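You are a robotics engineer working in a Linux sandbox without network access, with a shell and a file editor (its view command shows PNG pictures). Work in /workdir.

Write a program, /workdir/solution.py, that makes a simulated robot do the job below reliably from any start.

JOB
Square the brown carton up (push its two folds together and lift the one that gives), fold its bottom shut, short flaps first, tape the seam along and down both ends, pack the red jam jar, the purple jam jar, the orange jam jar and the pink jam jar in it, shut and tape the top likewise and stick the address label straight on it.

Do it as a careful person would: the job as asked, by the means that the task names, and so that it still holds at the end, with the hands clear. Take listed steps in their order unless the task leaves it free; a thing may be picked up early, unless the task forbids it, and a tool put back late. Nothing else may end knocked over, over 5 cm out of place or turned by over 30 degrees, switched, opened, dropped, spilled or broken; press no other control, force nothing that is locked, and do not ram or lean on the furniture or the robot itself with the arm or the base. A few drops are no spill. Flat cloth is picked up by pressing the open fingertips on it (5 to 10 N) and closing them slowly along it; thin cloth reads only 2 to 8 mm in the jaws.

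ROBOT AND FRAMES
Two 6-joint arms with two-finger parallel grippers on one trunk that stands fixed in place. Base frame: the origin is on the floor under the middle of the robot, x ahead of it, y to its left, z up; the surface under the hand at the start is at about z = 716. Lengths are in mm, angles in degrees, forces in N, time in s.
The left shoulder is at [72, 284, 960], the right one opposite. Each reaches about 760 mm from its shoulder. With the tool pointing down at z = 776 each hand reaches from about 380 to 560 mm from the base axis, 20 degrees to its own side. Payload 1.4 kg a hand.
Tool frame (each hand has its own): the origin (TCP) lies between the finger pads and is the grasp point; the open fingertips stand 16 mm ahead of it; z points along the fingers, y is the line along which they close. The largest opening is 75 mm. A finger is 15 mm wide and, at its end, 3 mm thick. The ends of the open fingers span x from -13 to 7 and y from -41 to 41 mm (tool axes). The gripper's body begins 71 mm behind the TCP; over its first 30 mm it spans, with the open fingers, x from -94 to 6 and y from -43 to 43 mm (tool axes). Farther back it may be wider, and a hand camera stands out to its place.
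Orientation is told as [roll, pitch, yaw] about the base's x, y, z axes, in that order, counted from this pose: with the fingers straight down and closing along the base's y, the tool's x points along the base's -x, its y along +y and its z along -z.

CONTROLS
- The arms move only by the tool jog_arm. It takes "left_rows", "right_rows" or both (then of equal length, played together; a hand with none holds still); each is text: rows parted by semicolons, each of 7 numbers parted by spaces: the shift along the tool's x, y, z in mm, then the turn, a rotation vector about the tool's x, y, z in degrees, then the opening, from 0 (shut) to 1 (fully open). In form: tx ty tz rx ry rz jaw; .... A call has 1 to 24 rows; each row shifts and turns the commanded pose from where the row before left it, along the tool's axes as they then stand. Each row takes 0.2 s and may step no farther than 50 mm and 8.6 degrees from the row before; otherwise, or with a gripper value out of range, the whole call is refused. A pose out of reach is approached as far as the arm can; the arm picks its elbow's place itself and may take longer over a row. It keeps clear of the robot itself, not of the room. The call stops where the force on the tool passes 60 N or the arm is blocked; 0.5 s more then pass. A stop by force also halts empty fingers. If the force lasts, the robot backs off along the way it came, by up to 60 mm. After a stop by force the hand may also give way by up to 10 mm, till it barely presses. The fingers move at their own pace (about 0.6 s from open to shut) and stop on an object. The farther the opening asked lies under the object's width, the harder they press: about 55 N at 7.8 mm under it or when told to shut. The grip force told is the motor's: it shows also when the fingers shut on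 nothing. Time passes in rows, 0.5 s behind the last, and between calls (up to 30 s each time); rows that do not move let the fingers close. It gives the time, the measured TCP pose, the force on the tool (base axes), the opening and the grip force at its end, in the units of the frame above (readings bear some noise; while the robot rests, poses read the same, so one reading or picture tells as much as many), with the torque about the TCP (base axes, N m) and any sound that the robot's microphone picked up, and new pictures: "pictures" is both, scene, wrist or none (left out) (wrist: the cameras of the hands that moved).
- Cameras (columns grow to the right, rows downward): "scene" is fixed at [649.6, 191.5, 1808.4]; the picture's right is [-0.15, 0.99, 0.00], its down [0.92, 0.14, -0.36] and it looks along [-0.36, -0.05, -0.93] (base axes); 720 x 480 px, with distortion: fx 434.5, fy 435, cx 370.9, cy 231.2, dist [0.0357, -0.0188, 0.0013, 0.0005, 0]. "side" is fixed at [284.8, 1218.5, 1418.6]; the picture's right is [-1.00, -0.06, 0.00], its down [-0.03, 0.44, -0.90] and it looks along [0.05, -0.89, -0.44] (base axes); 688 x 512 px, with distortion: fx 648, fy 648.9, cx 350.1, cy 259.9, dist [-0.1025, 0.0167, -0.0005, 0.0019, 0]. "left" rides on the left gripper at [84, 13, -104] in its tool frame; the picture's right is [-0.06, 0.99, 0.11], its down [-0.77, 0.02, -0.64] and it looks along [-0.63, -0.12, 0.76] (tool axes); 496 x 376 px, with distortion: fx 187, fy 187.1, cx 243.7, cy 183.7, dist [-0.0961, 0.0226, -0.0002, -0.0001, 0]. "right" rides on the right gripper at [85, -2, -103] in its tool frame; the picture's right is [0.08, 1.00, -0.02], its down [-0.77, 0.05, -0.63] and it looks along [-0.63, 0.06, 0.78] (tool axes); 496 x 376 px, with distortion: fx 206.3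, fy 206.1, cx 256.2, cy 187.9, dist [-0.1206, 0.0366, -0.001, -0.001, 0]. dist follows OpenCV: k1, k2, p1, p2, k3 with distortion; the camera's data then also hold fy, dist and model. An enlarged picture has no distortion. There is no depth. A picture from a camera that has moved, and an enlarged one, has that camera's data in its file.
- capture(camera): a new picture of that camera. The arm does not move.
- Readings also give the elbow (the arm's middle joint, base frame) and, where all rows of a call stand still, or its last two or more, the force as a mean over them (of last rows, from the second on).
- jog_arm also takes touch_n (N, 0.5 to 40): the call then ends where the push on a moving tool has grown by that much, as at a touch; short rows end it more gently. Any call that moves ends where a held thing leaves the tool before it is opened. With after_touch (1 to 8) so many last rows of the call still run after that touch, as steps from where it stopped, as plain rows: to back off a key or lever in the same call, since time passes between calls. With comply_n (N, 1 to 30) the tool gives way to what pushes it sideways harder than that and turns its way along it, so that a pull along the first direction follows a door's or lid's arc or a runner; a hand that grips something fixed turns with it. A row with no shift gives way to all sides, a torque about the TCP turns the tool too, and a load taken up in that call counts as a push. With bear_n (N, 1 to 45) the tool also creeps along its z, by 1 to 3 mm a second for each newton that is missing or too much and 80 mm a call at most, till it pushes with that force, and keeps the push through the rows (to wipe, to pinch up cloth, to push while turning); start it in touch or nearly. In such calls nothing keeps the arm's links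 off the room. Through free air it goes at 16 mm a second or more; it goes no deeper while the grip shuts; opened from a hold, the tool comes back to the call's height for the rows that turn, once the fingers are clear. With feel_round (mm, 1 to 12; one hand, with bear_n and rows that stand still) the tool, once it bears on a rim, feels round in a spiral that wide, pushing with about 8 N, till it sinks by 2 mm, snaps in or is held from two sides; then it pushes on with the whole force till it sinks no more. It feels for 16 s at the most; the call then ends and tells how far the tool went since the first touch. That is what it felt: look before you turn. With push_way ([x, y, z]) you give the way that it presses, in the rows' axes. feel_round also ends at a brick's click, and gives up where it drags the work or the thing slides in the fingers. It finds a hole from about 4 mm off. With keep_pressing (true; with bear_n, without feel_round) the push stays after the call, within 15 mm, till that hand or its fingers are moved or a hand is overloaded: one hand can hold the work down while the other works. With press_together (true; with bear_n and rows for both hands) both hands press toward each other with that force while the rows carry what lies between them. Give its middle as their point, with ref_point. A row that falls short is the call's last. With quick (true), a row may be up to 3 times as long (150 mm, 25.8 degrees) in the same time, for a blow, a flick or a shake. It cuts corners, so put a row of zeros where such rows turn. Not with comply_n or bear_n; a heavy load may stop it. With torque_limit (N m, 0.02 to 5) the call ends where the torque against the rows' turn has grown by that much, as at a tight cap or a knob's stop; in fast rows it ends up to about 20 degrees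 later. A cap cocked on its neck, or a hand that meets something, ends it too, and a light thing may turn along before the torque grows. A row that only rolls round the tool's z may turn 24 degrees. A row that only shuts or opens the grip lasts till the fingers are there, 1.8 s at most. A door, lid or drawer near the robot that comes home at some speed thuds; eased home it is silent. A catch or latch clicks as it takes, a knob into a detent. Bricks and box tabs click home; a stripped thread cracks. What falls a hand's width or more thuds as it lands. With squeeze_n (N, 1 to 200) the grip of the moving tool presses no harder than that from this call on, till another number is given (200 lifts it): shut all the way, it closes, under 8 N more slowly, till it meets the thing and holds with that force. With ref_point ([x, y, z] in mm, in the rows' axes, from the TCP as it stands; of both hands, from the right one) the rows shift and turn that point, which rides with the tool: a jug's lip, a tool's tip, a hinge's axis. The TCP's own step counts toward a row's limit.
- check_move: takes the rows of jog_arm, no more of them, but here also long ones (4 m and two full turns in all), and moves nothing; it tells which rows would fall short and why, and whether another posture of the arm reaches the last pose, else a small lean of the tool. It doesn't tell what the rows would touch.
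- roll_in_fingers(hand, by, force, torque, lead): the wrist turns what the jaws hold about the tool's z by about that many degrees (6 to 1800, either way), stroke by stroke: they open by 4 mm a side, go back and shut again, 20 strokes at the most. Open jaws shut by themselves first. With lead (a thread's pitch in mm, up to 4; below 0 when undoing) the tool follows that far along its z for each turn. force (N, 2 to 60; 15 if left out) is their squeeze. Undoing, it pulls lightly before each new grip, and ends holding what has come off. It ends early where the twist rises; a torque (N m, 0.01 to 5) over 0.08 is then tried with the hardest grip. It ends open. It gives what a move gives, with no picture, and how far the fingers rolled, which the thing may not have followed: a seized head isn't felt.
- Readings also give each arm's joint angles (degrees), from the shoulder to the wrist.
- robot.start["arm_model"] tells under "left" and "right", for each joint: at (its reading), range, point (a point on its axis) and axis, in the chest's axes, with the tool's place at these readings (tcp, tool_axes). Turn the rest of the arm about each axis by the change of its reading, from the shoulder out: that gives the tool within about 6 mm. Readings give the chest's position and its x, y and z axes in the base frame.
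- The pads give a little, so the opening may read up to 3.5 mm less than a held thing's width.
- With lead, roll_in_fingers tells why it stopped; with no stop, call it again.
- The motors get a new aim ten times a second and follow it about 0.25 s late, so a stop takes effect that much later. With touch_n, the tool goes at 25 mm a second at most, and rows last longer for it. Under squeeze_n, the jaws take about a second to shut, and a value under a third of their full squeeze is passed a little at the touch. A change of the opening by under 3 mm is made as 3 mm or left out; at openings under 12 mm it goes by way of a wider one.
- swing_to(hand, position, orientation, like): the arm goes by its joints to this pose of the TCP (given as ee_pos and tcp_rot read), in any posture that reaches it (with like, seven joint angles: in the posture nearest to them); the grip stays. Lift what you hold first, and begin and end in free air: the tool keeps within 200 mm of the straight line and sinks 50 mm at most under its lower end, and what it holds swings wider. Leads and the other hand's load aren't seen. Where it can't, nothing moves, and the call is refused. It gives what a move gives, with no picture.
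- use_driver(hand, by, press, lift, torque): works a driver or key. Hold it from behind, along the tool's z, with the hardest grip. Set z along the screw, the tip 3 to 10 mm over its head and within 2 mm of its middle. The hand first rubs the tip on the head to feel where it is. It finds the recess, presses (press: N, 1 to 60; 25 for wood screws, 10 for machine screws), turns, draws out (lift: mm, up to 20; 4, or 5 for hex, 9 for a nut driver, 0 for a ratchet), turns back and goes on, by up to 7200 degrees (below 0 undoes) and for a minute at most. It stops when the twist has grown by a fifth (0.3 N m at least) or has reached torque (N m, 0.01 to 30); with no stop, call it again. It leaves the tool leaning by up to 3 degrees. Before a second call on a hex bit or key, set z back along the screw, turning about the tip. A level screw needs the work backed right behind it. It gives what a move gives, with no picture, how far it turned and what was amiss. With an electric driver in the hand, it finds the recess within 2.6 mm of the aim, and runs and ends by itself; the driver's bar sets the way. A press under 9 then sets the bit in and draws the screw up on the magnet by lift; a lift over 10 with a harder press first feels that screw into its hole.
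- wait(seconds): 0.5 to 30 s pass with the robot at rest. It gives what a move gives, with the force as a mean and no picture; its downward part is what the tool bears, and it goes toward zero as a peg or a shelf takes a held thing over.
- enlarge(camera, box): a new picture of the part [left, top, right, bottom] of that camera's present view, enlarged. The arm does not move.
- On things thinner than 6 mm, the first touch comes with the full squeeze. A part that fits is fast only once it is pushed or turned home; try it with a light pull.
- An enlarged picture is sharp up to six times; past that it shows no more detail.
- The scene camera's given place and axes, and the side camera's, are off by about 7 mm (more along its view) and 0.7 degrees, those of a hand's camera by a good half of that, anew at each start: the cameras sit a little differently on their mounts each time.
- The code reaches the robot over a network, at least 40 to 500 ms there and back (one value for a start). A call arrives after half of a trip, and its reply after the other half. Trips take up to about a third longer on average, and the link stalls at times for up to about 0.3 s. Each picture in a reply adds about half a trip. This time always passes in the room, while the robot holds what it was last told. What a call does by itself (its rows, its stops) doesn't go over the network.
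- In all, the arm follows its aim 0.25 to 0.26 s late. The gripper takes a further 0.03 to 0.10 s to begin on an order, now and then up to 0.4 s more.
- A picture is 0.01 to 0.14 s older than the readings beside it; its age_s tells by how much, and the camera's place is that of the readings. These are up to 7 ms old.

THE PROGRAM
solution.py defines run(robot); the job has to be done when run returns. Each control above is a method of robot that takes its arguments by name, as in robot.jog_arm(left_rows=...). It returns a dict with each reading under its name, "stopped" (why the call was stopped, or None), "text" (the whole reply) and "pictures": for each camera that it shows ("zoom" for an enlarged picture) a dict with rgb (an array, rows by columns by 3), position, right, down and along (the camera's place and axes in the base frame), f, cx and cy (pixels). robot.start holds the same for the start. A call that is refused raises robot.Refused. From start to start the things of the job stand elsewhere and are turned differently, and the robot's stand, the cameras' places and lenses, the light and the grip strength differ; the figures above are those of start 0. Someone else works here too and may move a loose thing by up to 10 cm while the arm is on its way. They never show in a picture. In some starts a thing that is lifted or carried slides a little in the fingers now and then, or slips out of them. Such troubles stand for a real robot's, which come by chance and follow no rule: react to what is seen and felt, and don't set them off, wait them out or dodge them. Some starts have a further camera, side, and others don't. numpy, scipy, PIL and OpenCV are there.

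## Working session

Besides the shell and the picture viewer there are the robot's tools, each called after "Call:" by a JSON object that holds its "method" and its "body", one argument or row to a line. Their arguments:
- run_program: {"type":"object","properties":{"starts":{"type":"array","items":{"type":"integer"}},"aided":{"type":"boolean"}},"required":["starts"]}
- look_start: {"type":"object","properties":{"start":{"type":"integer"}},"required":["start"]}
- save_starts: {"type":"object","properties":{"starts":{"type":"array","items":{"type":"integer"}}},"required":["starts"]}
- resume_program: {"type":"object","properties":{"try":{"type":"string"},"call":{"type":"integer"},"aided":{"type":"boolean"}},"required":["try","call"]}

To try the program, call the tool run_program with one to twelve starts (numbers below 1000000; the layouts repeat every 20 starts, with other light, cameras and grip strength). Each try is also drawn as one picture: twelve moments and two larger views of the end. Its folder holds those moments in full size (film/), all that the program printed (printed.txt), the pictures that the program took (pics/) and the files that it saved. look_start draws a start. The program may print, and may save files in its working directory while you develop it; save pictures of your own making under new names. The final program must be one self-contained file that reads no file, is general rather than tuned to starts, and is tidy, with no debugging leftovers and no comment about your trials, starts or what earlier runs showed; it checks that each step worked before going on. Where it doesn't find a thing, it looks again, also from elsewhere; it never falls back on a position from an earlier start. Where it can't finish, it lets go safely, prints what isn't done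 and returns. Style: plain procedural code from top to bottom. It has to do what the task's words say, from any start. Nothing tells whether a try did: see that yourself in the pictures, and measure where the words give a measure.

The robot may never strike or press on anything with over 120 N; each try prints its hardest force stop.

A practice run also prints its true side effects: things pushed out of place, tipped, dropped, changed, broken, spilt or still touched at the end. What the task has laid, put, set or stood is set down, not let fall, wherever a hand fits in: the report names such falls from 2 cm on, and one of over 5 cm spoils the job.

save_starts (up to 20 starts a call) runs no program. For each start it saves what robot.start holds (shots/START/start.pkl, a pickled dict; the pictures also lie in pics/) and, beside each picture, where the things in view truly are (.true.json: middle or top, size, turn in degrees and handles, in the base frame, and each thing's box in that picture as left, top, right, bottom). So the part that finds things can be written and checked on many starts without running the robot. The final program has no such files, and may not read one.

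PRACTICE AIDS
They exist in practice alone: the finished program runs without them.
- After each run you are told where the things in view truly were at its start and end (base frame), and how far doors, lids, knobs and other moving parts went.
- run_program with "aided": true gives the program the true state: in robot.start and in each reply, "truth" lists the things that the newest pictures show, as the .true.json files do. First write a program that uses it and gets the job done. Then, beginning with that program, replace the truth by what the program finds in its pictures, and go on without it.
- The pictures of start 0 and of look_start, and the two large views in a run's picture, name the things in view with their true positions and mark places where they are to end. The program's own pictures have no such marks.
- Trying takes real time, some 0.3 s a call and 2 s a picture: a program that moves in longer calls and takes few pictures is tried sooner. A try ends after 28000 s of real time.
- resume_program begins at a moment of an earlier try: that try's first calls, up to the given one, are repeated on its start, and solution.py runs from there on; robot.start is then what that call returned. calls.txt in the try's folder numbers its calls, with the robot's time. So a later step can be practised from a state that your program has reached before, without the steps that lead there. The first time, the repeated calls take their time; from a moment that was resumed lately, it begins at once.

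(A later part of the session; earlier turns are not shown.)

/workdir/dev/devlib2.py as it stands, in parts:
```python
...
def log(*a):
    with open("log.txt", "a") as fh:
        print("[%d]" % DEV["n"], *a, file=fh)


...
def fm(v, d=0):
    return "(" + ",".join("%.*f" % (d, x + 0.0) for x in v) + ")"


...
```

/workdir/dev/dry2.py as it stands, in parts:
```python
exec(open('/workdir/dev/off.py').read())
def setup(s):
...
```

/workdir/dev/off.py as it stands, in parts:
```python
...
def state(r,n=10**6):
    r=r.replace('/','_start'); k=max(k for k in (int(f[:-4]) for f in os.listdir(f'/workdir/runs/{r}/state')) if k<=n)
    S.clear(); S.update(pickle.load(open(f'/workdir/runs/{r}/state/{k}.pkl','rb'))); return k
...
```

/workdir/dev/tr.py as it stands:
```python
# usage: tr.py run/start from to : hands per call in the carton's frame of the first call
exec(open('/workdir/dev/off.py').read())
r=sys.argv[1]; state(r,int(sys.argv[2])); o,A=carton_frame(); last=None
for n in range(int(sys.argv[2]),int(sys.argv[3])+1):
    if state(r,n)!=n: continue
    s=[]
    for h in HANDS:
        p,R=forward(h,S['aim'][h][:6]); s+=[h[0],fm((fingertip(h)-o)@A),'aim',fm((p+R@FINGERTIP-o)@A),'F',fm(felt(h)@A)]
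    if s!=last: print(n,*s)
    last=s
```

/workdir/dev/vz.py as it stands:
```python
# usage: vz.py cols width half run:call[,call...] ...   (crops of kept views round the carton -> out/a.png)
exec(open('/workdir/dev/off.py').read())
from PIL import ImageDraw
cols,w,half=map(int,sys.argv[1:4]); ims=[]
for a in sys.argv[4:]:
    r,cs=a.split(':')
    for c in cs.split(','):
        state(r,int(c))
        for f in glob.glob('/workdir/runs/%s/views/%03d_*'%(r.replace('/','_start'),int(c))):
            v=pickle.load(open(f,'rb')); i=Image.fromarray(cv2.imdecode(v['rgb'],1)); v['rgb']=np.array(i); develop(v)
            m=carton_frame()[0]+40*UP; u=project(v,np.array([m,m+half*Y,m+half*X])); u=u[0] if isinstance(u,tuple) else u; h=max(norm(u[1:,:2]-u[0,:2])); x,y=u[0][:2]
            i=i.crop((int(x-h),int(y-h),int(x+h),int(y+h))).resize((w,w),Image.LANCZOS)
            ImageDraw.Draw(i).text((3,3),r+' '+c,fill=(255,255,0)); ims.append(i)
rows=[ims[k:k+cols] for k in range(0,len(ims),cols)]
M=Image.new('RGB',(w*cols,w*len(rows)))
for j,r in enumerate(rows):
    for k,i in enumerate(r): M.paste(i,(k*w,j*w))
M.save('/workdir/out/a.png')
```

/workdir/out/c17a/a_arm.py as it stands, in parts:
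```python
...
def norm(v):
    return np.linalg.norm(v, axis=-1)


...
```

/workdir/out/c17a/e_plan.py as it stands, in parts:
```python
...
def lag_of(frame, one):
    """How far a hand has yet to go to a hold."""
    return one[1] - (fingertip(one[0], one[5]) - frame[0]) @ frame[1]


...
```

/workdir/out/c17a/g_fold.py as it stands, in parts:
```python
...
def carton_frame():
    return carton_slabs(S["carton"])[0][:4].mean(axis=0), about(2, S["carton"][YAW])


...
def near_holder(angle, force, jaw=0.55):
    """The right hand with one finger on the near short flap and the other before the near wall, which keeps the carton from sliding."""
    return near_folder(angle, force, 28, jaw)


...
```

```bash
cd /workdir && cat dev/devlib2.py
```

```text
import pickle, os, json, time, zlib
from PIL import Image
DEV = {"n": 0, "t0": time.time(), "draw": False, "keep": True, "k": 0, "truth": []}
np.set_printoptions(precision=1, suppress=True, linewidth=200)


def log(*a):
    with open("log.txt", "a") as fh:
        print("[%d]" % DEV["n"], *a, file=fh)


class Counting:
    def __init__(self, robot):
        self._r = robot
        self.start = robot.start
        self.Refused = robot.Refused

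    def __getattr__(self, name):
        f = getattr(self._r, name)

        def g(**k):
            if name == "jog_arm" and "sent" in S: save_state()
            r = f(**k)
            DEV["n"] += 1
            if "truth" in r:
                DEV["truth"] = r["truth"]
            for line in r["text"].split("\n"):
                if name in ("jog_arm", "wait") and not line.startswith(("left_", "right_", "clock", "chest", "left joints", "right joints", "stops so")):
                    log("   >>", line[:200])
            return r
        return g


def save_state():
    os.makedirs("state", exist_ok=True)
    s = dict(S)
    s["reading"] = {k: v for k, v in S["reading"].items() if k not in ("pictures", "truth")}
    if "scene" in s:
        s["scene"] = {k: v for k, v in s["scene"].items() if k != "hues"}
        s["scene"]["rgb"] = s["scene"]["rgb"][:, :, :0]
    pickle.dump(s, open("state/%d.pkl" % DEV["n"], "wb"))


def after_call(reply):
    with open("moves.pkl", "ab") as fh:
        pickle.dump((DEV["n"], reply["clock"], {h: (S["sent"][h], motor_angles(h), S["aim"][h], DEV["tracks"].get(h)) for h in HANDS}, DEV["truth"]), fh)
    save_state()


def begin(robot, resume=None):
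    robot = Counting(robot)
    if resume:
        n = max(k for k in (int(f[:-4]) for f in os.listdir("/workdir/runs/%s/state" % resume[0])) if k <= resume[1])
        S.update(pickle.load(open("/workdir/runs/%s/state/%d.pkl" % (resume[0], n), "rb")))
        DEV["n"] = resume[1]; S["unsure"] = S["unsure"] if isinstance(S.get("unsure"), dict) else dict.fromkeys(HANDS, 99); S.setdefault("taken", {}); S.setdefault("failures", 0)
    DEV["truth"] = robot.start.get("truth", [])
    return robot


def keep_view(view):
    view["n"], view["truth"] = DEV["n"], DEV["truth"]
    if DEV["keep"]:
        os.makedirs("views", exist_ok=True)
        v = dict(view, rgb=cv2.imencode(".jpg", view["rgb"], [cv2.IMWRITE_JPEG_QUALITY, 97, cv2.IMWRITE_JPEG_SAMPLING_FACTOR, cv2.IMWRITE_JPEG_SAMPLING_FACTOR_444])[1], truth=DEV["truth"])
        pickle.dump(v, open("views/%03d_%s.pkl" % (DEV["n"], view["camera"]), "wb"))


def load_view(path):
    v = pickle.load(open(path, "rb"))
    v["rgb"] = cv2.imdecode(v["rgb"], 1)
    return develop(v)


def draw_fit(views, slabs, marks):
    if not DEV["draw"]:
        return
    os.makedirs("my", exist_ok=True)
    for view, (which, local, normal, pixels) in zip(views, marks):
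        im = view["rgb"].copy()
        for m, A, h in zip(*slabs):
            ring = np.vstack([np.linspace(a, b, 8) for a, b in (((1, 1, 0), (1, -1, 0)), ((1, -1, 0), (-1, -1, 0)), ((-1, -1, 0), (-1, 1, 0)), ((-1, 1, 0), (1, 1, 0)))])
            uv = project(view, m + (ring * h) @ A.T)
            if np.isfinite(uv).all():
                cv2.polylines(im, [(uv * 8).astype(np.int32)], False, (255, 255, 255), 1, cv2.LINE_AA, 3)
        for p, e in zip(pixels, misfit(view, slabs, (which, local, normal, pixels))):
            if np.isfinite(p).all():
                cv2.circle(im, tuple(int(round(x)) for x in p), 2, (0, 255, 0) if abs(e) < 2.5 else (255, 0, 255), -1)
        Image.fromarray(im).save("my/%03d_%s.jpg" % (view["n"], view["camera"]), quality=85)


def check_tracks(tracks):
    DEV["tracks"] = {h: t[:, :6].astype(np.float32) for h, t in tracks.items()}
    B = {h: balls(h, tracks[h][:, 6:12], tracks[h][-1, 12]) if h in tracks else balls(h, S["aim"][h][:6], S["aim"][h][6]) for h in HANDS}
    for h, t in tracks.items():
        if DEV.get("lean" + h, 0) > DEV.get("tell lean", 7): log("   ~lean", h[0], DEV["lean" + h])
        DEV["lean" + h] = 0
        m = margin(t[1:, :6])
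        if m.min() <= 0:
            log("   !! LIMIT", h, m.argmin(), "/", len(t), t[1 + m.argmin(), 6:12])
        g = box_gap(B[h], *beam(h))
        if g.min() < 1:
            log("   !! BEAM", h, g.argmin(), "/", len(t), round(g.min()))
    g = balls_gap(B["left"], B["right"])
    if g.min() < -8:
        a, b = (B[h][g.argmin()] if h in tracks else B[h] for h in HANDS)
        D = norm(a[:, None, :3] - b[None, :, :3]) - a[:, None, 3] - b[None, :, 3]
        log("   !! HANDS", callers(), fm(np.unravel_index(D.argmin(), D.shape)), g.argmin(), "/", len(g), round(g.min()))
    g = arms_gap([(h, tracks[h][:, 6:12], tracks[h][-1, 12]) if h in tracks else (h, S["aim"][h][:6], S["aim"][h][6]) for h in HANDS])
    if g.min() < 10:
        log("   !! ARMS", g.argmin(), "/", len(g), round(g.min()))


def callers():
    import traceback
    return [f.name[:8] + ":%d" % f.lineno for f in traceback.extract_stack() if f.name not in ("callers", "check_tracks", "in_rows", "play", "move", "work", "home_in", "follow", "swing", "reach")][-1]


def truth(name):
    for t in DEV["truth"]:
        if t["name"] == name:
            return t


def fm(v, d=0):
    return "(" + ",".join("%.*f" % (d, x + 0.0) for x in v) + ")"


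PARTS = ['brown carton'] + ['brown carton %s wall' % w for w in ('right', 'back', 'left')] + ['brown carton %s %s flap' % (w, e) for e in ('bottom', 'top') for w in ('front', 'right', 'back', 'left')]


def true_carton(T=None, guess=None):
    """Carton numbers from the truth (missing flaps keep the guess)."""
    T = {t["name"]: t for t in (DEV["truth"] if T is None else T)}
    x = np.array(S["carton"] if guess is None else guess, float)
    for i, n in enumerate(PARTS):
        if n in T and "now" in T[n]:
            if i > 3: x[3 + i] = T[n]["now"]
            else: x[SKEW] = 180 - T[n]["now"] if i == 2 else T[n]["now"]
    k = [i for i, n in enumerate(PARTS) if n in T]
    if len(k) < 4: return x * np.nan
    x[:6] = least_squares(lambda y: (carton_slabs(np.r_[y, x[6:]])[0][k] - [T[PARTS[i]]["centre"] for i in k]).ravel().tolist() + [y[5] * .05], x[:6]).x
    return x


def best_true(numbers):
    """The truth, told in the same labels as the given numbers."""
    T = {}
    for t in DEV.get("truths", []): T.update({k["name"]: k for k in t})
    k = [i for i, n in enumerate(PARTS) if n in T]
    if len(k) < 4: return None
    P = np.array([T[PARTS[i]]["centre"] for i in k], float)
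    ang = np.array([T[n].get("now", 0.0) if n in T else np.nan for n in PARTS], float)
    sk = np.nanmean([ang[1], 180 - ang[2], ang[3]]) if np.isfinite(ang[1:4]).any() else numbers[SKEW]
    best = None
    for walls, swap, skew in (((0, 1, 2, 3), 0, sk), ((2, 3, 0, 1), 0, sk), ((0, 3, 2, 1), 1, 180 - sk), ((2, 1, 0, 3), 1, 180 - sk)):
        src = list(walls) + [4 + 4 * swap + w for w in walls] + [8 - 4 * swap + w for w in walls]
        x = np.r_[numbers[:6], skew, np.nan_to_num(ang[src[4:]])]
        mine = [src.index(i) for i in k]
        r = least_squares(lambda y: np.r_[(carton_slabs(np.r_[y, x[6:]])[0][mine] - P).ravel(), (y[5] - numbers[5]) * (30 if abs(numbers[4]) > 60 else .05)], x[:6])
        c = norm(carton_slabs(x)[0][mine] - P).mean() + 3 * np.sqrt(r.cost / len(k))
        if best is None or c < best[0]: best = c, np.r_[r.x, skew, ang[src[4:]]]
    return best[1]


def brief(x):
    return fm(x[:3]) + " y%.0f t%.0f r%.0f sk%.0f " % tuple(x[3:7]) + fm(x[7:11]) + fm(x[11:])


def tell_carton(views, numbers, doubt, cover, shares):
    DEV["truths"] = [v["truth"] for v in views]
    t = best_true(numbers)
    with open("fits.pkl", "ab") as fh:
        pickle.dump(([(v["n"], v["camera"]) for v in views], S["carton"].copy(), doubt, numbers, t), fh)
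    log("see", len(views), brief(numbers), fm(shares, 2), "sd%.1f" % np.sqrt(cover[0, 0] + cover[1, 1]), "" if t is None else "ERR " + brief(numbers - t))


def hands():
    return " ".join("%s%s F%s g%.0f" % (h[0].upper(), fm(fingertip(h) - UP * S["table"]), fm(felt(h)), opening(h)) for h in HANDS)


def peek(robot, tag, cams=("scene",)):
    if not DEV.get("peek", True) or "truth" not in robot.start:
        return log("@", tag, hands())
    DEV["truths"] = [look(robot, c, *((carton_slabs(S["carton"])[0].mean(axis=0), 300) if c == "scene" else ()))["truth"] for c in cams]
    t = best_true(S["carton"])
    log("@", tag, "" if t is None else brief(t), hands())


def leaned(hand, n):
    DEV["lean" + hand] = max(DEV.get("lean" + hand, 0), n)


def peek_gun(robot, tag, frame=None):
    o = []
    if DEV.get("peek", True) and "truth" in robot.start:
        DEV["truths"] = [look(robot, "left" if frame is None else "scene")["truth"]]
        t = truth("red tape gun")
        if t: o = ["gun", fm(t["centre"]), "y%.0f t%.0f" % (t["yaw"], t["tilt"])]
        c = best_true(S["carton"]) if t and frame is not None else None
        if c is not None:
            C, m = about(2, c[YAW]), carton_slabs(np.nan_to_num(c))[0][:4].mean(axis=0)
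            o = ["gun", fm((t["centre"] - m) @ C - 3 * Y), "y%.0f t%.0f" % (wrap(t["yaw"] - c[YAW], 180), t["tilt"]), "carton", fm((m - frame[0]) @ frame[1]), "y%.0f" % (c[YAW] - S["carton"][YAW])]
        if t and len(S["load"]["left"][0]):
            p, R = pose("left"); o += ["in hand", fm(S["in hand"][1].T @ (R.T @ (t["centre"] - p) - S["in hand"][0]))]
    if frame is not None:
        at = S["in hand"][0] + S["in hand"][1] @ (ROLLER + vec(0, -2.5, 2))
        o += ["roller", fm((fingertip("left", at) - frame[0]) @ frame[1]), "F", fm(felt("left", at) @ frame[1]), "R", fm((fingertip("right") - frame[0]) @ frame[1])]
    log("@", tag, *o, "g%.1f" % opening("left"), S["heard"][-4:])


def tell_lid(view, value, lid):
    T = [(norm(vec(*t["centre"][:2]) - lid[:2]), k, t) for k, t in enumerate(t for t in view["truth"] if t["name"] == "jam jar")]
    e = min(T, key=lambda x: x[0]) if T else None
    log("lid " if view["camera"] == "scene" else "LID", "%.2f" % value, fm(lid, 1), *(("#%d" % e[1], "ERR", fm(vec(*lid[:3]) - (*e[2]["centre"][:2], e[2]["foot_top_z"][1]))) if e else ()))


def peek_jars(robot, tag, frame=None):
    o = []
    if DEV.get("peek", True) and "truth" in robot.start:
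        look(robot, "right")
        p, R = pose("right")
        for k, t in enumerate(t for t in DEV["truth"] if t["name"] == "jam jar"):
            if norm(t["centre"] - p) < 50: o += ["in hand #%d" % k, fm((t["centre"] - p) @ R)]
            if frame and norm(t["centre"] - frame[0]) < 110: o += [fm((t["centre"] - frame[0]) @ frame[1]) + "t%.0f z%.0f" % (t["tilt"], t["foot_top_z"][0] - S["table"])]
    log("@", tag, *o, "g%.1f" % opening("right"), "F", fm(felt("right")))


def peek_label(robot, tag, frame=None):
    o = []
    if DEV.get("peek", True) and "truth" in robot.start:
        look(robot, "scene", fingertip("left") if frame is None else frame[0], 160)
        if not truth("address label"): look(robot, "left")
        t = truth("address label")
        if t: o = [fm(t["centre"] if frame is None else (t["centre"] - frame[0]) @ frame[1]), "y%.0f t%.0f" % (wrap(t["yaw"] + 90 - (S["label"][2] if frame is None else S["carton"][YAW]), 180), t["tilt"]), t["foot_top_z"]]
    log("@", tag, *o, hands())


def where(e):
    import traceback
    return " ".join("%s:%d" % (f.name, f.lineno) for f in traceback.extract_tb(e.__traceback__)[1:])


def tell_fold(robot, frame, pair, angle, force, lag):
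    o = []
    if DEV.get("peek", True) and "truth" in robot.start:
        DEV["truths"] = [look(robot, "scene", frame[0], 220)["truth"]]
        c = best_true(S["carton"])
        if c is not None:
            C, m = about(2, c[YAW]), carton_slabs(np.nan_to_num(c))[0][:4].mean(axis=0)
            o = [fm(c[TOP]), "at", fm((m - frame[0]) @ frame[1]), "ytrs", fm((c[YAW] - atan(*frame[1][1::-1, 0]), c[4] - 90, c[5], c[6] - 90))] + [one[0][0] + fm((fingertip(one[0], one[5]) - m) @ C) for one in pair]
    log("  fold %d F%.1f lag %.0f" % (angle, force, lag), *o, *["F" + fm(felt(one[0], one[5]) @ frame[1]) for one in pair])
```

```bash
cd /workdir && python3 dev/vz.py 3 520 170 098/67:170,174,176,187,189,191
```

```text
(no output)
```

View /workdir/out/a.png

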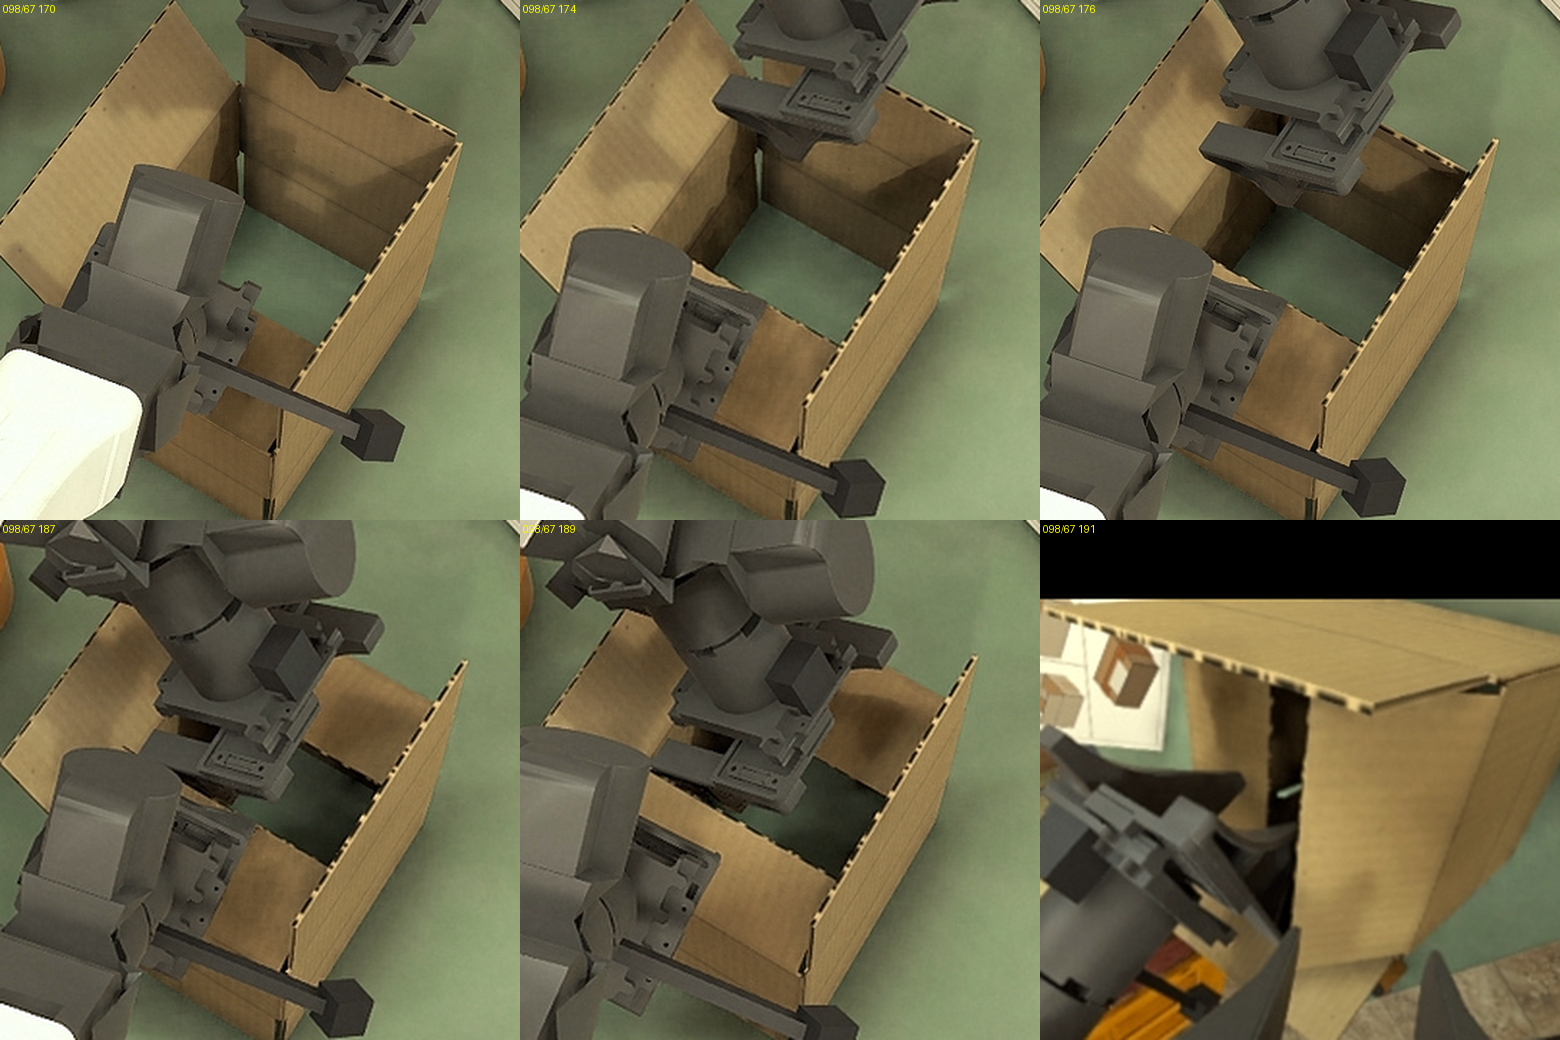

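```bash
cd /workdir && cat src/f_square.py src/i_pack.py src/j_label.py; cat dev/ed.py
```

```text
# ---------------------------------------------------------------- keeping track of the carton

def note_carton(numbers):
    S["carton"], S["things"]["carton"] = numbers, list(zip(*carton_slabs(numbers)))


def relocated(view, numbers):
    """The carton's numbers after a search for its shape all round the place where it was."""
    seen, found = from_above(view, card), []
    for turned in range(-40, 41, 8):
        trial = numbers + turned * np.eye(15)[YAW]
        inside = distance_inside(covered(view, carton_slabs(trial), 0))
        weights = np.where(inside > 0, np.where(inside < 20, 1, 0.4), -1.0 * (inside > -20)).astype(np.float32)
        _, score, _, (j, i) = cv2.minMaxLoc(cv2.matchTemplate(np.pad(seen, 45), weights, cv2.TM_CCORR))
        trial[:2] += vec(i - 45, j - 45) * CELL * (view["eye"][2] - numbers[2]) / (view["eye"][2] - S["table"])
        found.append((score, *trial))
    return vec(*max(found)[1:])


def see_carton(robot, doubt, cameras=(), free=HANDS, others=()):
    """Measures the carton's numbers that are in doubt, starting from the known ones and from other guesses.
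    If it is not plain to see, the free hands make way and look as well."""
    def fitted(guess):
        return fit(views, brown, carton_slabs, guess, doubt, (24, 14, 8, 5, 4))

    for enough, blur, angle in ((0.55, 4, 0), (0.42, 5.5, 12), (0.42, 7, 0)):
        middle = carton_slabs(S["carton"])[0].mean(axis=0)
        views = [look(robot, "scene", middle, 300)] + [look(robot, camera) for camera in cameras]
        fits = [fitted(guess) for guess in (S["carton"], *others)]
        if max(share for *_, share in fits) < 0.8:
            fits += [fitted(fitted(relocated(views[0], guess))[0]) for guess in (S["carton"], *others[:1])]
        numbers, cover, share = max(fits, key=lambda found: found[2] + 0.025 * (found is fits[0]))
        tell_carton(views, numbers, doubt, cover, [f[2] for f in fits])  #DEV
        if share > enough and cover[0, 0] + cover[1, 1] < blur ** 2:
            return note_carton(numbers)
        cameras = free
        swing(robot, **{hand: watching(hand, middle, angle if hand == "left" else -angle) for hand in free})
    raise Trouble("the carton was not found")


def see_lying(robot, skews=()):
    """The frame of the carton that lies on its front wall."""
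    others = [np.r_[S["carton"][:SKEW], skew, S["carton"][SKEW + 1:]] for skew in skews]
    see_carton(robot, vec(20, 20, 0, 8, 0, 0, 20 * (S["carton"][SKEW] > 5), 0, 2, 10, 2, 0, 2, 2, 2), others=others)
    return lying(carton_place(), 0)


def carton_place():
    return S["carton"][[0, 1, YAW]]


# ---------------------------------------------------------------- squaring up

NEAR_PAD = vec(0, 37.5, 6)


def face_holder(force):
    return [hold("left", vec(75, 25, 9), lean(X, 40, -Y - X), 0.0, -UP * force)]


def flap_lifter(angle, force):
    """The open right hand with its near pad against the edge of the upper layer's long flap."""
    inward, onward = vec(0, cos(angle), -sin(angle)), vec(0, sin(angle), cos(angle))
    push = force * (inward * np.interp(angle, (10, 45), (1, 0.1)) + onward * np.interp(angle, (0, 4, 25), (-0.4, 0.4, 1.7)))
    return [hold("right", vec(160, -HALF_HIGH, 9.5) - FLAP * inward, lean(Y, 14 + angle / 3, X), 1.0, push, NEAR_PAD)]


def layer_holder(x, force):
    return [hold("left", vec(x, -111, CARD), axes(vec(0.4, 0.68, -1), 0.15 * Y - X), 0.0, -UP * force)]


def fold_pusher(angle):
    push = vec(-np.interp(angle, (10, 45), (11, 6)), 0, np.interp(angle, (2, 14, 40), (0, 2, 0)))
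    return [hold("right", vec(100 + 150 * cos(angle), -100, 150 * sin(angle) - 5), lean(-X, 15, -Y), 0.0, push)]


def wall_pusher(angle, force):
    part = np.interp(angle, (40, 90), (0, 1))
    point = 100 * X + (150 - 20 * part) * vec(cos(angle), 0, sin(angle)) - (1 - part) * vec(5, 0, 12) - 15 * Y
    push = force * (part * vec(-sin(angle), 0, cos(angle)) - 1.5 * (1 - part) * X)
    return [hold("right", point, lean(-X, 36, 0.5 * X - Y), 0.0, push)]


def squaring_place(places=grid(np.arange(420, 540, 10), np.arange(-90, 240, 10), np.arange(-110, -69, 5))):
    """The best of some places for squaring the flat carton up, and the room there."""
    bulk = grid(np.linspace(-100, 250, 9), np.linspace(-124, 124, 7), [15], [0])
    bulk = np.vstack([bulk * (1, 1, 0.3, 1), *[grid([-103 - rise], np.linspace(-120, 120, 7), [rise], [-8]) for rise in (30, 58, 80, 106)]])
    stages = [face_holder(20) + shifted(flap_lifter(0, 0), -12 * Y), face_holder(20) + flap_lifter(70, 0),
              layer_holder(78, 22) + shifted(fold_pusher(2), 16 * X), fold_pusher(75), layer_holder(30, 22)]
    return best_place(places, bulk, stages, ("carton",), norm((places - carton_place()) * (1, 1, 3)) / 60)


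def fold_holders(place, y, squeeze=0.0, out=0.0, up=0.0, onward=vec(0, 0, 0)):
    """The fingertips against the two folds of the flat carton at a place, told in the room's axes."""
    points, ahead = placed(np.array([place, place + onward / 10]), np.array([(-106 - out, y, up, 0), (256 + out, y, up, 0)]))[..., :3]
    pushes = squeeze * (unit(points[::-1] - points) - 0.4 * UP) + 4 * (ahead - points) / (norm(ahead - points)[:, None] + 2)
    return [hold(hand, point, outward(hand, point), 0.0, push) for hand, point, push in zip(HANDS, points, pushes)]


def slide_flat(robot):
    """Slides the flat carton between the hands to where both can work on it."""
    goal, most = squaring_place()
    aim = goal
    log("flat goal", fm(goal), round(most))  #DEV
    for _ in range(4):
        if squaring_place(carton_place()[None])[1] > min(most - 5, 15):
            return
        out, y = easiest(grid((18, 11, 5), (25, 0, 50, -25, 75, -50, 95)),
                         lambda option: [fold_holders(place, option[1], 0, option[0]) for place in np.linspace(carton_place(), aim, 3)], 18)
        log("y", y, out, [round(ease(fold_holders(place, y, 0, out))) for place in np.linspace(carton_place(), goal, 3)])  #DEV
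        reach(robot, ROOM, fold_holders(carton_place(), y, 0, out, 60))
        see_lying(robot)
        start = carton_place()
        work(robot, ROOM, *[fold_holders(start, y, *stage) for stage in ((0, out, 30), (0, out, -2), (5, 0, 0))],
             *[fold_holders(place, y, 5, onward=aim - start) for place in np.linspace(start, aim, 6)],
             *[fold_holders(aim, y, *stage) for stage in ((5, 0, 0), (0, out, 0), (0, out, 60))], step=10)
        note_carton(np.r_[goal[:2], S["carton"][2], goal[2], S["carton"][TIP:]])
        see_lying(robot)
        aim = goal + np.clip(aim - goal + 0.7 * (goal - carton_place()), (-30, -30, -8), (30, 30, 8))
    if squaring_place(carton_place()[None])[1] < min(most - 12, 5):
        raise Trouble("the carton does not slide")


def open_folds(robot):
    """Bends up a flap of the upper layer, pins the lower layer there, and pushes the far fold in and up."""
    beside = shifted(flap_lifter(0, 0), -12 * Y)
    hover = shifted(face_holder(0) + beside, 45 * UP)
    frame = approach(robot, lying(carton_place(), 0), hover, see_lying)
    work(robot, frame, hover, face_holder(0) + beside, face_holder(20) + beside)
    work(robot, frame, flap_lifter(0, 0), *[flap_lifter(angle, 4) for angle in (0, *sweep(4, 66))], step=7, or_less=True)
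    peek(robot, "lifted")  #DEV
    work(robot, frame, face_holder(20) + flap_lifter(52, 0), face_holder(0) + shifted(flap_lifter(45, 0), vec(0, -15, 15)),
         shifted(face_holder(0) + flap_lifter(45, 0), vec(0, 0, 70)))
    S["carton"][BOTTOM][2] = -34
    beside = shifted(fold_pusher(2), 16 * X)
    hover = shifted(layer_holder(78, 0), 0, 50) + shifted(beside, 45 * UP)
    frame = approach(robot, see_lying(robot), hover, see_lying)
    work(robot, frame, hover, layer_holder(78, 0) + beside, layer_holder(78, 22) + shifted(fold_pusher(2), -3 * UP))
    peek(robot, "pinned")  #DEV
    work(robot, frame, *map(fold_pusher, sweep(2, 75)), step=7)
    peek(robot, "opened")  #DEV
    work(robot, frame, layer_holder(78, 22) + shifted(fold_pusher(65), 70 * X), layer_holder(78, 0), shifted(layer_holder(78, 0), 0, 50))
    S["carton"][SKEW] = 28


def set_creases(robot):
    """Pushes the half-open carton far over and holds it there, so that it springs back to square."""
    skew = S["carton"][SKEW]
    beside = shifted(wall_pusher(skew, 0), 35 * X)
    hover = shifted(layer_holder(30, 0), 0, 50) + shifted(beside, 30 * UP)
    frame = approach(robot, lying(carton_place(), 0), hover, see_lying)
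    work(robot, frame, hover, layer_holder(30, 0) + beside, layer_holder(30, 22) + wall_pusher(skew, 0))
    work(robot, frame, *[wall_pusher(angle, 4) for angle in sweep(skew, 140)])
    peek(robot, "over")  #DEV
    robot.wait(seconds=25)
    work(robot, frame, *[wall_pusher(angle, 2) for angle in sweep(132, 84)], shifted(wall_pusher(75, 0), 60 * X))
    work(robot, frame, layer_holder(30, 0), shifted(layer_holder(30, 0), 0, 50))
    S["carton"][SKEW] = 88


def square_up(robot):
    for _ in range(8):
        see_lying(robot, (24, 10, 45, 66) if S["carton"][SKEW] > 5 else ())
        if S["carton"][SKEW] > 78:
            return
        if S["carton"][SKEW] > 17:
            set_creases(robot)
        else:
            slide_flat(robot)
            open_folds(robot)
    raise Trouble("the carton does not stay square")


# ---------------------------------------------------------------- packing the jars

JAMS = {"red": (1.05, 0.2, -0.8), "purple": (0.4, -0.1, -0.9), "orange": (0.7, 0.85, -0.4), "pink": (0.85, -0.1, -0.3)}
SLOTS = {"red": (46, 36), "purple": (46, -36), "orange": (-46, 36), "pink": (-46, -36)}
ON_LID = vec(-2, 0, -3)


def jam_samples(view, lids, lid):
    """The colours that a picture shows of a jar's side, between its lid and its paper band."""
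    toward = atan(*(view["eye"] - lid[:3])[1::-1]) + np.linspace(-45, 45, 9)
    points = lid[:3] + lid[3] * np.array([(1.08 * cos(angle), 1.08 * sin(angle), -down) for angle in toward for down in (0.75, 0.9, 1.05)])
    nearer = jar_boxes([one for one in lids if norm(one[:3] - view["eye"]) < norm(lid[:3] - view["eye"])])
    seen = in_sight(view, points) & ~pierced(view, points, joined(disc(lid[:3] - 10 * UP, lid[3] + 3), *[slab(*box) for box in nearer]))
    return sample(view["hues"], project(view, points[None]))[0][seen]


def first_jar(robot, lids, colours):
    """The lid of the jar with the first of the colours."""
    views = []
    for count in (3, 6) if len(lids) > 1 else ():
        for q in survey_postures(robot, "right", np.array(lids)[:, :3] - 20 * UP, (0.5, 0.7), 260, count):
            swing(robot, right=(*forward("right", q), 0.0))
            views.append(look(robot, "right"))
        samples = [np.vstack([jam_samples(view, lids, lid) for view in views]) for lid in lids]
        if min(map(len, samples)) >= 12:
            seen, known = np.array([np.median(some, axis=0) for some in samples]), np.array([JAMS[colour] for colour in colours])
            log("jams", *[fm(lid[:2]) + fm(x * 100) + str(len(k)) for lid, x, k in zip(lids, seen, samples)], fm(sorted((seen[list(order)] * known).sum() for order in itertools.permutations(range(len(lids))))[-2:], 2))  #DEV
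            return lids[max(itertools.permutations(range(len(lids))), key=lambda order: (seen[list(order)] * known).sum())[0]]
    if len(lids) > 1:
        raise Trouble("the jams' colours cannot be seen")
    return lids[0]


def jar_grasp(lid):
    """The tool's axes for taking a jar by its lid, as upright as the reach and the neighbours allow."""
    def merit(option):
        R = about(2, option[0]) @ about(1, option[1]) @ about(0, option[2]) @ DOWN_POSE
        least = ease([hold("right", lid[:3] + UP * rise, R, 1.0, at=ON_LID) for rise in (0, 28)], ())
        return min(least, 16) + min(least, 24) / 4 - norm(option[1:]) / 2 - abs(wrap(option[0])) / 100, R

    best = max(grid(np.arange(-180, 180, 12), (0, 5, -5, 10, -10, 16, -16), (0, 6, -6)), key=lambda option: merit(option)[0])
    log("grasp", fm(best), "%.0f" % merit(best)[0])  #DEV
    return merit(best)[1]


def take_jar(robot, colours):
    """Takes the jar of the first of the colours that are left, and gives its height."""
    for _ in range(4):
        lids = see_jars(robot, overview(robot), len(colours))
        lid = first_jar(robot, lids, colours)
        others = jar_boxes([one for one in lids if one is not lid])
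        S["things"]["jars"] = others
        R = jar_grasp(lid)
        S["things"]["jars"] = jar_boxes(lids)
        swing(robot, watching("left", carton_frame()[0], 40), tip("right", lid[:3] + 55 * UP, R, 1.0))
        again = find_lids(look(robot, "right"), lid, 45, lid[2] - S["table"], lid[3] + np.arange(-0.5, 2.1, 0.5))
        if again and norm(again[0][:2] - lid[:2]) < 25:
            break
    else:
        raise Trouble("the jar does not stay in its place")
    # The hand's camera judges best across its view.
    lid[:2] += (R @ ((again[0] - lid)[:3] @ R * (0.5, 1, 0)))[:2]
    height, around = JAR_SHAPE * lid[3], [hold("right", lid[:3], R, 1.0, at=ON_LID)]
    home_in(robot, ROOM, shifted(around, 28 * UP))
    work(robot, ROOM, around, step=8)
    grip(robot, right=0.0)
    peek_jars(robot, "gripped")  #DEV
    if abs(opening("right") - 2 * lid[3]) > 7:
        raise Trouble("the jar was missed")
    S["things"]["jars"] = others
    take_up(ROOM, [hold("right", lid[:3], R, at=ON_LID)], np.array([(*ON_LID - down * R[2], lid[3] + 4) for down in (22, height - 22)]), 1.4, -30 * R[2])
    work(robot, ROOM, [hold("right", lid[:3] + UP * rise, R, at=ON_LID) for rise in (28, 98)])
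    work(robot, ROOM, [hold("right", lid[:3] + 100 * UP + from_beam("right"), R, at=ON_LID)])
    return ON_LID - height * R[2]


def pack_jar(robot, colour):
    foot = take_jar(robot, list(JAMS)[list(JAMS).index(colour):])
    x, y = SLOTS[colour]

    def lowered(height, jaw=0.0):
        return [hold("right", vec(x, y, height + 2 * CARD - ON_BOTTOM), axes(-UP, y * Y), jaw, at=foot)]

    def locate(robot):
        return see_standing(robot, ("left",), free=())

    frame = approach(robot, locate(robot), lowered(192), locate)
    home_in(robot, frame, lowered(188))
    home_in(robot, frame, sum(map(lowered, np.linspace(165, 45, 5)), []), step=12)
    work(robot, frame, lowered(20), lowered(-2), step=8)
    peek_jars(robot, "in", frame)  #DEV
    if opening("right") < 35:
        raise Trouble("the jar was lost")
    let_loose("right")
    work(robot, frame, lowered(0))
    jaw = (opening("right") + 14) / 75
    grip(robot, right=jaw)
    work(robot, frame, *[lowered(height, jaw) for height in np.linspace(25, 160, 6)], step=15)
    peek_jars(robot, "out", frame)  #DEV
    lid = frame[0] + frame[1] @ vec(x, y, 0), 30, norm(foot - ON_LID) + 2 * CARD
    search(robot, "packed jar", lambda _, view: find_lids(view, *lid, clearness=0.38) or None, "right", look(robot, "right"))


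# ---------------------------------------------------------------- the label

# The label's frame lies at its middle, with x from its free end into the feeder.

def label_pinch(bearing, side, tilt, jaw):
    """The left hand's fingers over and under the label's free end, which they bend up by a tilt."""
    way, bend = vec(cos(bearing), sin(bearing), 0), about(1, tilt)
    point = bend @ vec(-20 - 9 * abs(way[1]), -18 * way[1], 0) - 19 * X
    return [hold("left", point, bend @ axes(way, side * np.cross(way, UP)), jaw, at=vec(-3, 0, 14))]


def label_taking(bearing, side, tilt):
    """The pinch as it comes to the label, as its lower finger lifts the label's end, and as it peels the label off."""
    below = 38 * vec(cos(tilt) - 1, 0, -sin(tilt)) + 37 * vec(sin(tilt), 0, cos(tilt)) - 10 * UP
    lifting = [shifted(label_pinch(bearing, side, tilt, 0.3 + 0.7 * part), part * below)[0] for part in np.linspace(1, 0, 11)]
    peeling = [shifted(label_pinch(bearing, side, max(tilt, least), 0.0), vec(x, 0, z))[0] for x, z, least in ((4, 40, 30), (22, 118, 45))]
    return shifted(lifting[:1], vec(-8, 0, 15), 30) + shifted(lifting[:1], -8 * X, 25) + lifting + peeling


def label_laying(bearing, side, tilt):
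    """The pinch as it comes down with the label's hanging end first, and as it leaves."""
    pinch, freed = (label_pinch(bearing, side, tilt, jaw) for jaw in (0.0, 0.15))
    landing = [shifted(pinch, vec(x, 0, z))[0] for x, z in ((35, 105), (35, 62), (13, 38), (1, 14), (-4, -2))]
    return landing + shifted(freed, 7 * UP, 30) + shifted(freed, 70 * UP, 35)


def label_presser(x, force):
    """The right hand's fingertips on the label, told in the carton's axes."""
    return [hold("right", vec(x, 30, ON_BOTTOM), lean(vec(0.6, 1, 0), 35, -X), 0.0, -UP * force)]


def label_spot(end):
    """Where the label goes, with its free end toward the robot (1) or away from it (-1)."""
    middle, A = carton_frame()
    return middle + A @ vec(0, 32, ON_BOTTOM), A * (end, end, 1)


def see_label(robot):
    S["label"] = search(robot, "label", find_label, "left")
    S["things"]["feeder"] = feeder_boxes(S["label"])
    return lying(S["label"], FEEDER_HEIGHT)


def label_grasp():
    """The holds for taking and for laying the label that leave most room, and which way round it is laid."""
    def taking(bearing, side, tilt):
        holds = label_taking(bearing, side, tilt)
        return min(ease(moved(lying(S["label"], FEEDER_HEIGHT), holds), ("feeder",)), 20) - tilt / 4, holds, tilt

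    def laying(bearing, side, tilt, end):
        holds = label_laying(bearing, side, tilt)
        pair = moved(label_spot(end), holds[-2:-1]) + moved(carton_frame(), label_presser(30 * end, 0))
        gap = balls_gap(*[balls(hand, joints(hand, point - R @ at, R)) for hand, point, R, _, _, at in pair])
        return min(ease(moved(label_spot(end), holds)), gap - 10, 20) - tilt / 4, holds, end, tilt

    options = [(max((taking(*grasp, tilt) for tilt in range(14, 70, 6)), key=lambda one: one[0]),
                max((laying(*grasp, *way) for way in grid((34, 42, 50, 58), (1, -1))), key=lambda one: one[0]), grasp)
               for grasp in grid(np.arange(-60, 70, 10), (1, -1))]
    take, lay, grasp = max(options, key=lambda option: option[0][0] + option[1][0] - abs(option[2][0]) / 15)
    log("label grasp", fm(grasp), "take %d: %.0f" % (take[2], take[0] + take[2] / 4), "lay", fm(lay[2:]), "%.0f" % (lay[0] + lay[3] / 4))  #DEV
    return take[1], *lay[1:3]


def lay_label(robot):
    """Peels the label off by its free end and lays it along the seam."""
    watch_carton(robot)
    (middle, _), view = see_standing(robot), overview(robot)
    if "label's end" in S and find_label(robot, view, 2 * ON_BOTTOM, middle) is not None:
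        return
    frame = see_label(robot)
    taking, laying, end = label_grasp()
    S["label's end"] = end
    frame = approach(robot, frame, taking[:1], see_label)
    home_in(robot, frame, taking[1:2])
    work(robot, frame, taking[2:3], step=8)
    peek_label(robot, "under")  #DEV
    work(robot, frame, taking[3:-2], step=8)
    peek_label(robot, "lifted")  #DEV
    grip(robot, 0.0)
    peek_label(robot, "shut")  #DEV
    work(robot, frame, taking[-2:], step=5)
    peek_label(robot, "up")  #DEV
    _, _, R, *_, at = laying[0]
    take_up(frame, laying[-3:-2], np.array([(*at + middle @ R, 45) for middle in (vec(20, 0, -20), vec(40, 0, -55))]))
    frame = approach(robot, label_spot(end), laying[:1], lambda robot: see_standing(robot, ()) and label_spot(end))
    missed = find_label(robot, look(robot, "scene"))
    if missed is not None and norm((missed - S["label"])[:2]) < 40:
        let_loose("left")
        raise Trouble("the label was missed")
    home_in(robot, frame, laying[:1])
    peek_label(robot, "over", frame)  #DEV
    work(robot, frame, laying[1:-2], step=6)
    let_loose("left")
    peek_label(robot, "laid", frame)  #DEV
    reach(robot, carton_frame(), shifted(label_presser(30 * end, 0), 50 * UP))
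    work(robot, carton_frame(), label_presser(30 * end, 0), label_presser(30 * end, 6), step=8)
    grip(robot, 0.15)
    work(robot, frame, laying[-2:], step=6)
    peek_label(robot, "back", frame)  #DEV
    swing(robot, aside("left"))
    work(robot, carton_frame(), label_presser(30 * end, 0), shifted(label_presser(30 * end, 0), 20 * UP), step=8)


def check_label(robot):
    view, (middle, A) = overview(robot), see_standing(robot, (), HANDS)
    peek_label(robot, "done", (middle, A))  #DEV
    place = search(robot, "label", lambda robot, view: find_label(robot, view, 2 * ON_BOTTOM, middle), "left", view)
    corners = (placed(place, grid((-57, 57), (-38, 38), [0], [0]))[:, :3] - middle) @ A
    if (np.abs(corners) > HALF_BULK).any() or abs(wrap(place[2] - S["carton"][YAW], 180)) > 8:
        raise Trouble("the label is not straight on the carton")


def press_label(robot):
    """Dabs the label down toward the end by which it was held; at a second go, from its middle outward."""
    frame, dabs = carton_frame(), vec(0, 22, 38, 50, 0, -22, -38, -50) if S["failures"] else S["label's end"] * vec(50, 10, -15, -35, -50)
    if norm(lag_of(frame, *label_presser(0, 0))) > 60:
        reach(robot, frame, shifted(label_presser(dabs[0], 0), 70 * UP))
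    for x in dabs:
        hover = shifted(label_presser(x, 0), 20 * UP)
        work(robot, frame, hover, label_presser(x, 0), label_presser(x, 6), label_presser(x, 0), hover, step=8)
    work(robot, frame, shifted(hover, 50 * UP))
    check_label(robot)
import glob
def F(k): return glob.glob('/workdir/src/%s_*.py'%k)[0] if len(k)==1 else '/workdir/'+k
def rep(k,a,b,n=1):
    s=open(F(k)).read(); assert s.count(a)>=1 and (n==0 or s.count(a)==n),(k,a,s.count(a)); open(F(k),'w').write(s.replace(a,b))
def fn(k,name,text):
    "replace (or delete) a top-level function"
    import re
    s=open(F(k)).read(); m=re.search(r'^def %s\(.*?(?=^\S|\Z)'%name,s,re.S|re.M); assert m,name
    tail=s[m.end():]; body=text.strip('\n')
    open(F(k),'w').write((s[:m.start()]+(body+'\n\n\n' if body else '')+tail).rstrip('\n')+'\n')
```

```bash
cd /workdir && grep -n "look_down" src/*.py; cat > /tmp/nr.py <<'E'
exec(open('/workdir/dev/off.py').read())
import glob,re
L=[]
for f in sorted(glob.glob('/workdir/runs/09[1238]_*/log.txt')):
    r=f.split('/')[-2].replace('_start','/')
    for line in open(f):
        m=re.match(r'\[(\d+)\] @ near',line)
        if m:
            n=int(m.group(1)); state(r,n-1)
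            L.append(lag_of(carton_frame(),near_holder(90,0))); 
            if norm(L[-1])>11: print(r,n,fm(L[-1]))
L=np.array(L); print(len(L),np.percentile(L,[2,50,98],axis=0))
E
python3 /tmp/nr.py
```

```text
src/d_survey.py:81:def look_down(robot, hand, point):
src/d_survey.py:90:                 lambda: look_down(robot, hand, vec(450, 150 * side, 0)), lambda: look_down(robot, hand, vec(450, 450 * side, 0))):
091/57 460 (10,2,7)
092/61 174 (-8,-2,-21)
092/70 470 (-20,-4,-23)
092/73 464 (-14,0,-22)
092/80 470 (-13,-2,-21)
093/62 510 (-12,1,-23)
093/67 179 (-21,-2,-40)
093/93 469 (-14,1,-20)
098/54 474 (-15,0,-20)
098/67 174 (-21,-1,-40)
098/92 535 (-17,-3,-23)
098/97 471 (-14,2,-21)
88 [[-20.5  -2.7 -27.3]
 [  2.3   0.1   2.8]
 [  7.5   2.5   6.4]]
```

```bash
cd /workdir && for a in "098_start54 474" "098_start92 535" "098_start97 471" "093_start62 510" "092_start70 470"; do set -- $a; grep "^\[$2\] @ near" runs/$1/log.txt | cut -c1-170; done; python3 dev/tr.py 098/54 469 476; python3 dev/tr.py 098/97 466 472; cat dev/rs
```

```text
[474] @ near (411,42,768) y32 t91 r0 sk90 (nan,nan,89,90)(-10,0,-11,106) L(512,27,160) F(-0,0,1) g75 R(396,-76,109) F(2,2,-12) g40
[535] @ near (398,32,762) y25 t90 r0 sk89 (nan,nan,90,90)(1,-0,1,91) L(491,-1,158) F(-0,0,1) g75 R(367,-86,111) F(5,3,-16) g41
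[471] @ near (387,24,774) y31 t90 r-0 sk91 (nan,nan,90,90)(1,0,-1,99) L(486,3,158) F(0,0,1) g75 R(367,-98,107) F(5,3,-16) g40
[510] @ near (404,78,768) y37 t90 r0 sk92 (nan,nan,90,90)(1,0,-0,89) L(504,73,158) F(-1,0,1) g74 R(396,-43,111) F(5,4,-16) g40
[470] @ near (361,133,770) y36 t90 r0 sk91 (nan,nan,90,90)(-9,0,-6,94) L(464,122,157) F(-1,0,2) g75 R(358,20,109) F(-2,-1,-8) g40
469 l (102,10,101) aim (93,30,73) F (-0,0,-6) r (-41,-11,43) aim (-58,-14,26) F (0,-0,-4)
471 l (102,10,103) aim (102,10,102) F (-0,-0,-0) r (-54,-13,94) aim (-55,-14,94) F (-1,0,1)
472 l (101,9,103) aim (102,10,102) F (-0,-0,-0) r (-55,-14,94) aim (-55,-14,94) F (-0,0,0)
473 l (78,11,108) aim (77,10,110) F (-0,0,1) r (-76,-15,57) aim (-130,-14,8) F (3,0,-12)
475 l (43,10,103) aim (7,19,91) F (-4,-0,-2) r (-70,-14,57) aim (-103,-11,24) F (3,1,-8)
466 l (102,10,101) aim (94,30,74) F (-0,0,-5) r (-38,-14,46) aim (-57,-14,28) F (0,0,-4)
468 l (103,10,102) aim (102,10,102) F (-0,0,0) r (-54,-13,94) aim (-55,-14,94) F (-1,-0,1)
469 l (102,10,102) aim (102,10,102) F (-0,0,0) r (-54,-13,94) aim (-55,-14,94) F (-1,-0,1)
470 l (77,11,108) aim (76,10,110) F (0,-0,1) r (-77,-17,57) aim (-129,-15,10) F (6,0,-16)
472 l (41,11,102) aim (8,19,92) F (-4,0,-1) r (-72,-14,58) aim (-102,-11,26) F (6,1,-11)
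#!/bin/bash
# usage: rs "RUN/START@CALL ..." "statements"
cd /workdir
python3 - "$@" <<'P'
import sys
ms,st=sys.argv[1:3]
M=[]
for m in ms.split():
    r,c=m.replace("/","_start").split("@")
    clock=[float(l.split()[1]) for l in open(f"runs/{r}/calls.txt") if l.split()[0]==c][0]
    M.append((clock,r,int(c)))
body="\n".join("        "+l for l in st.split("\n"))
open('/tmp/drv.py','w').write(f'''

def run(robot):
    robot = begin(robot, min({M!r}, key=lambda m: abs(m[0] - robot.start["clock"]))[1:])
    try:
{body}
    except Trouble as t:
        log("TROUBLE", t, where(t))
    print("calls", DEV["n"], "real", round(time.time() - DEV["t0"]))
''')
print(M)
P
./mk dev/d2.py /tmp/drv.py
```

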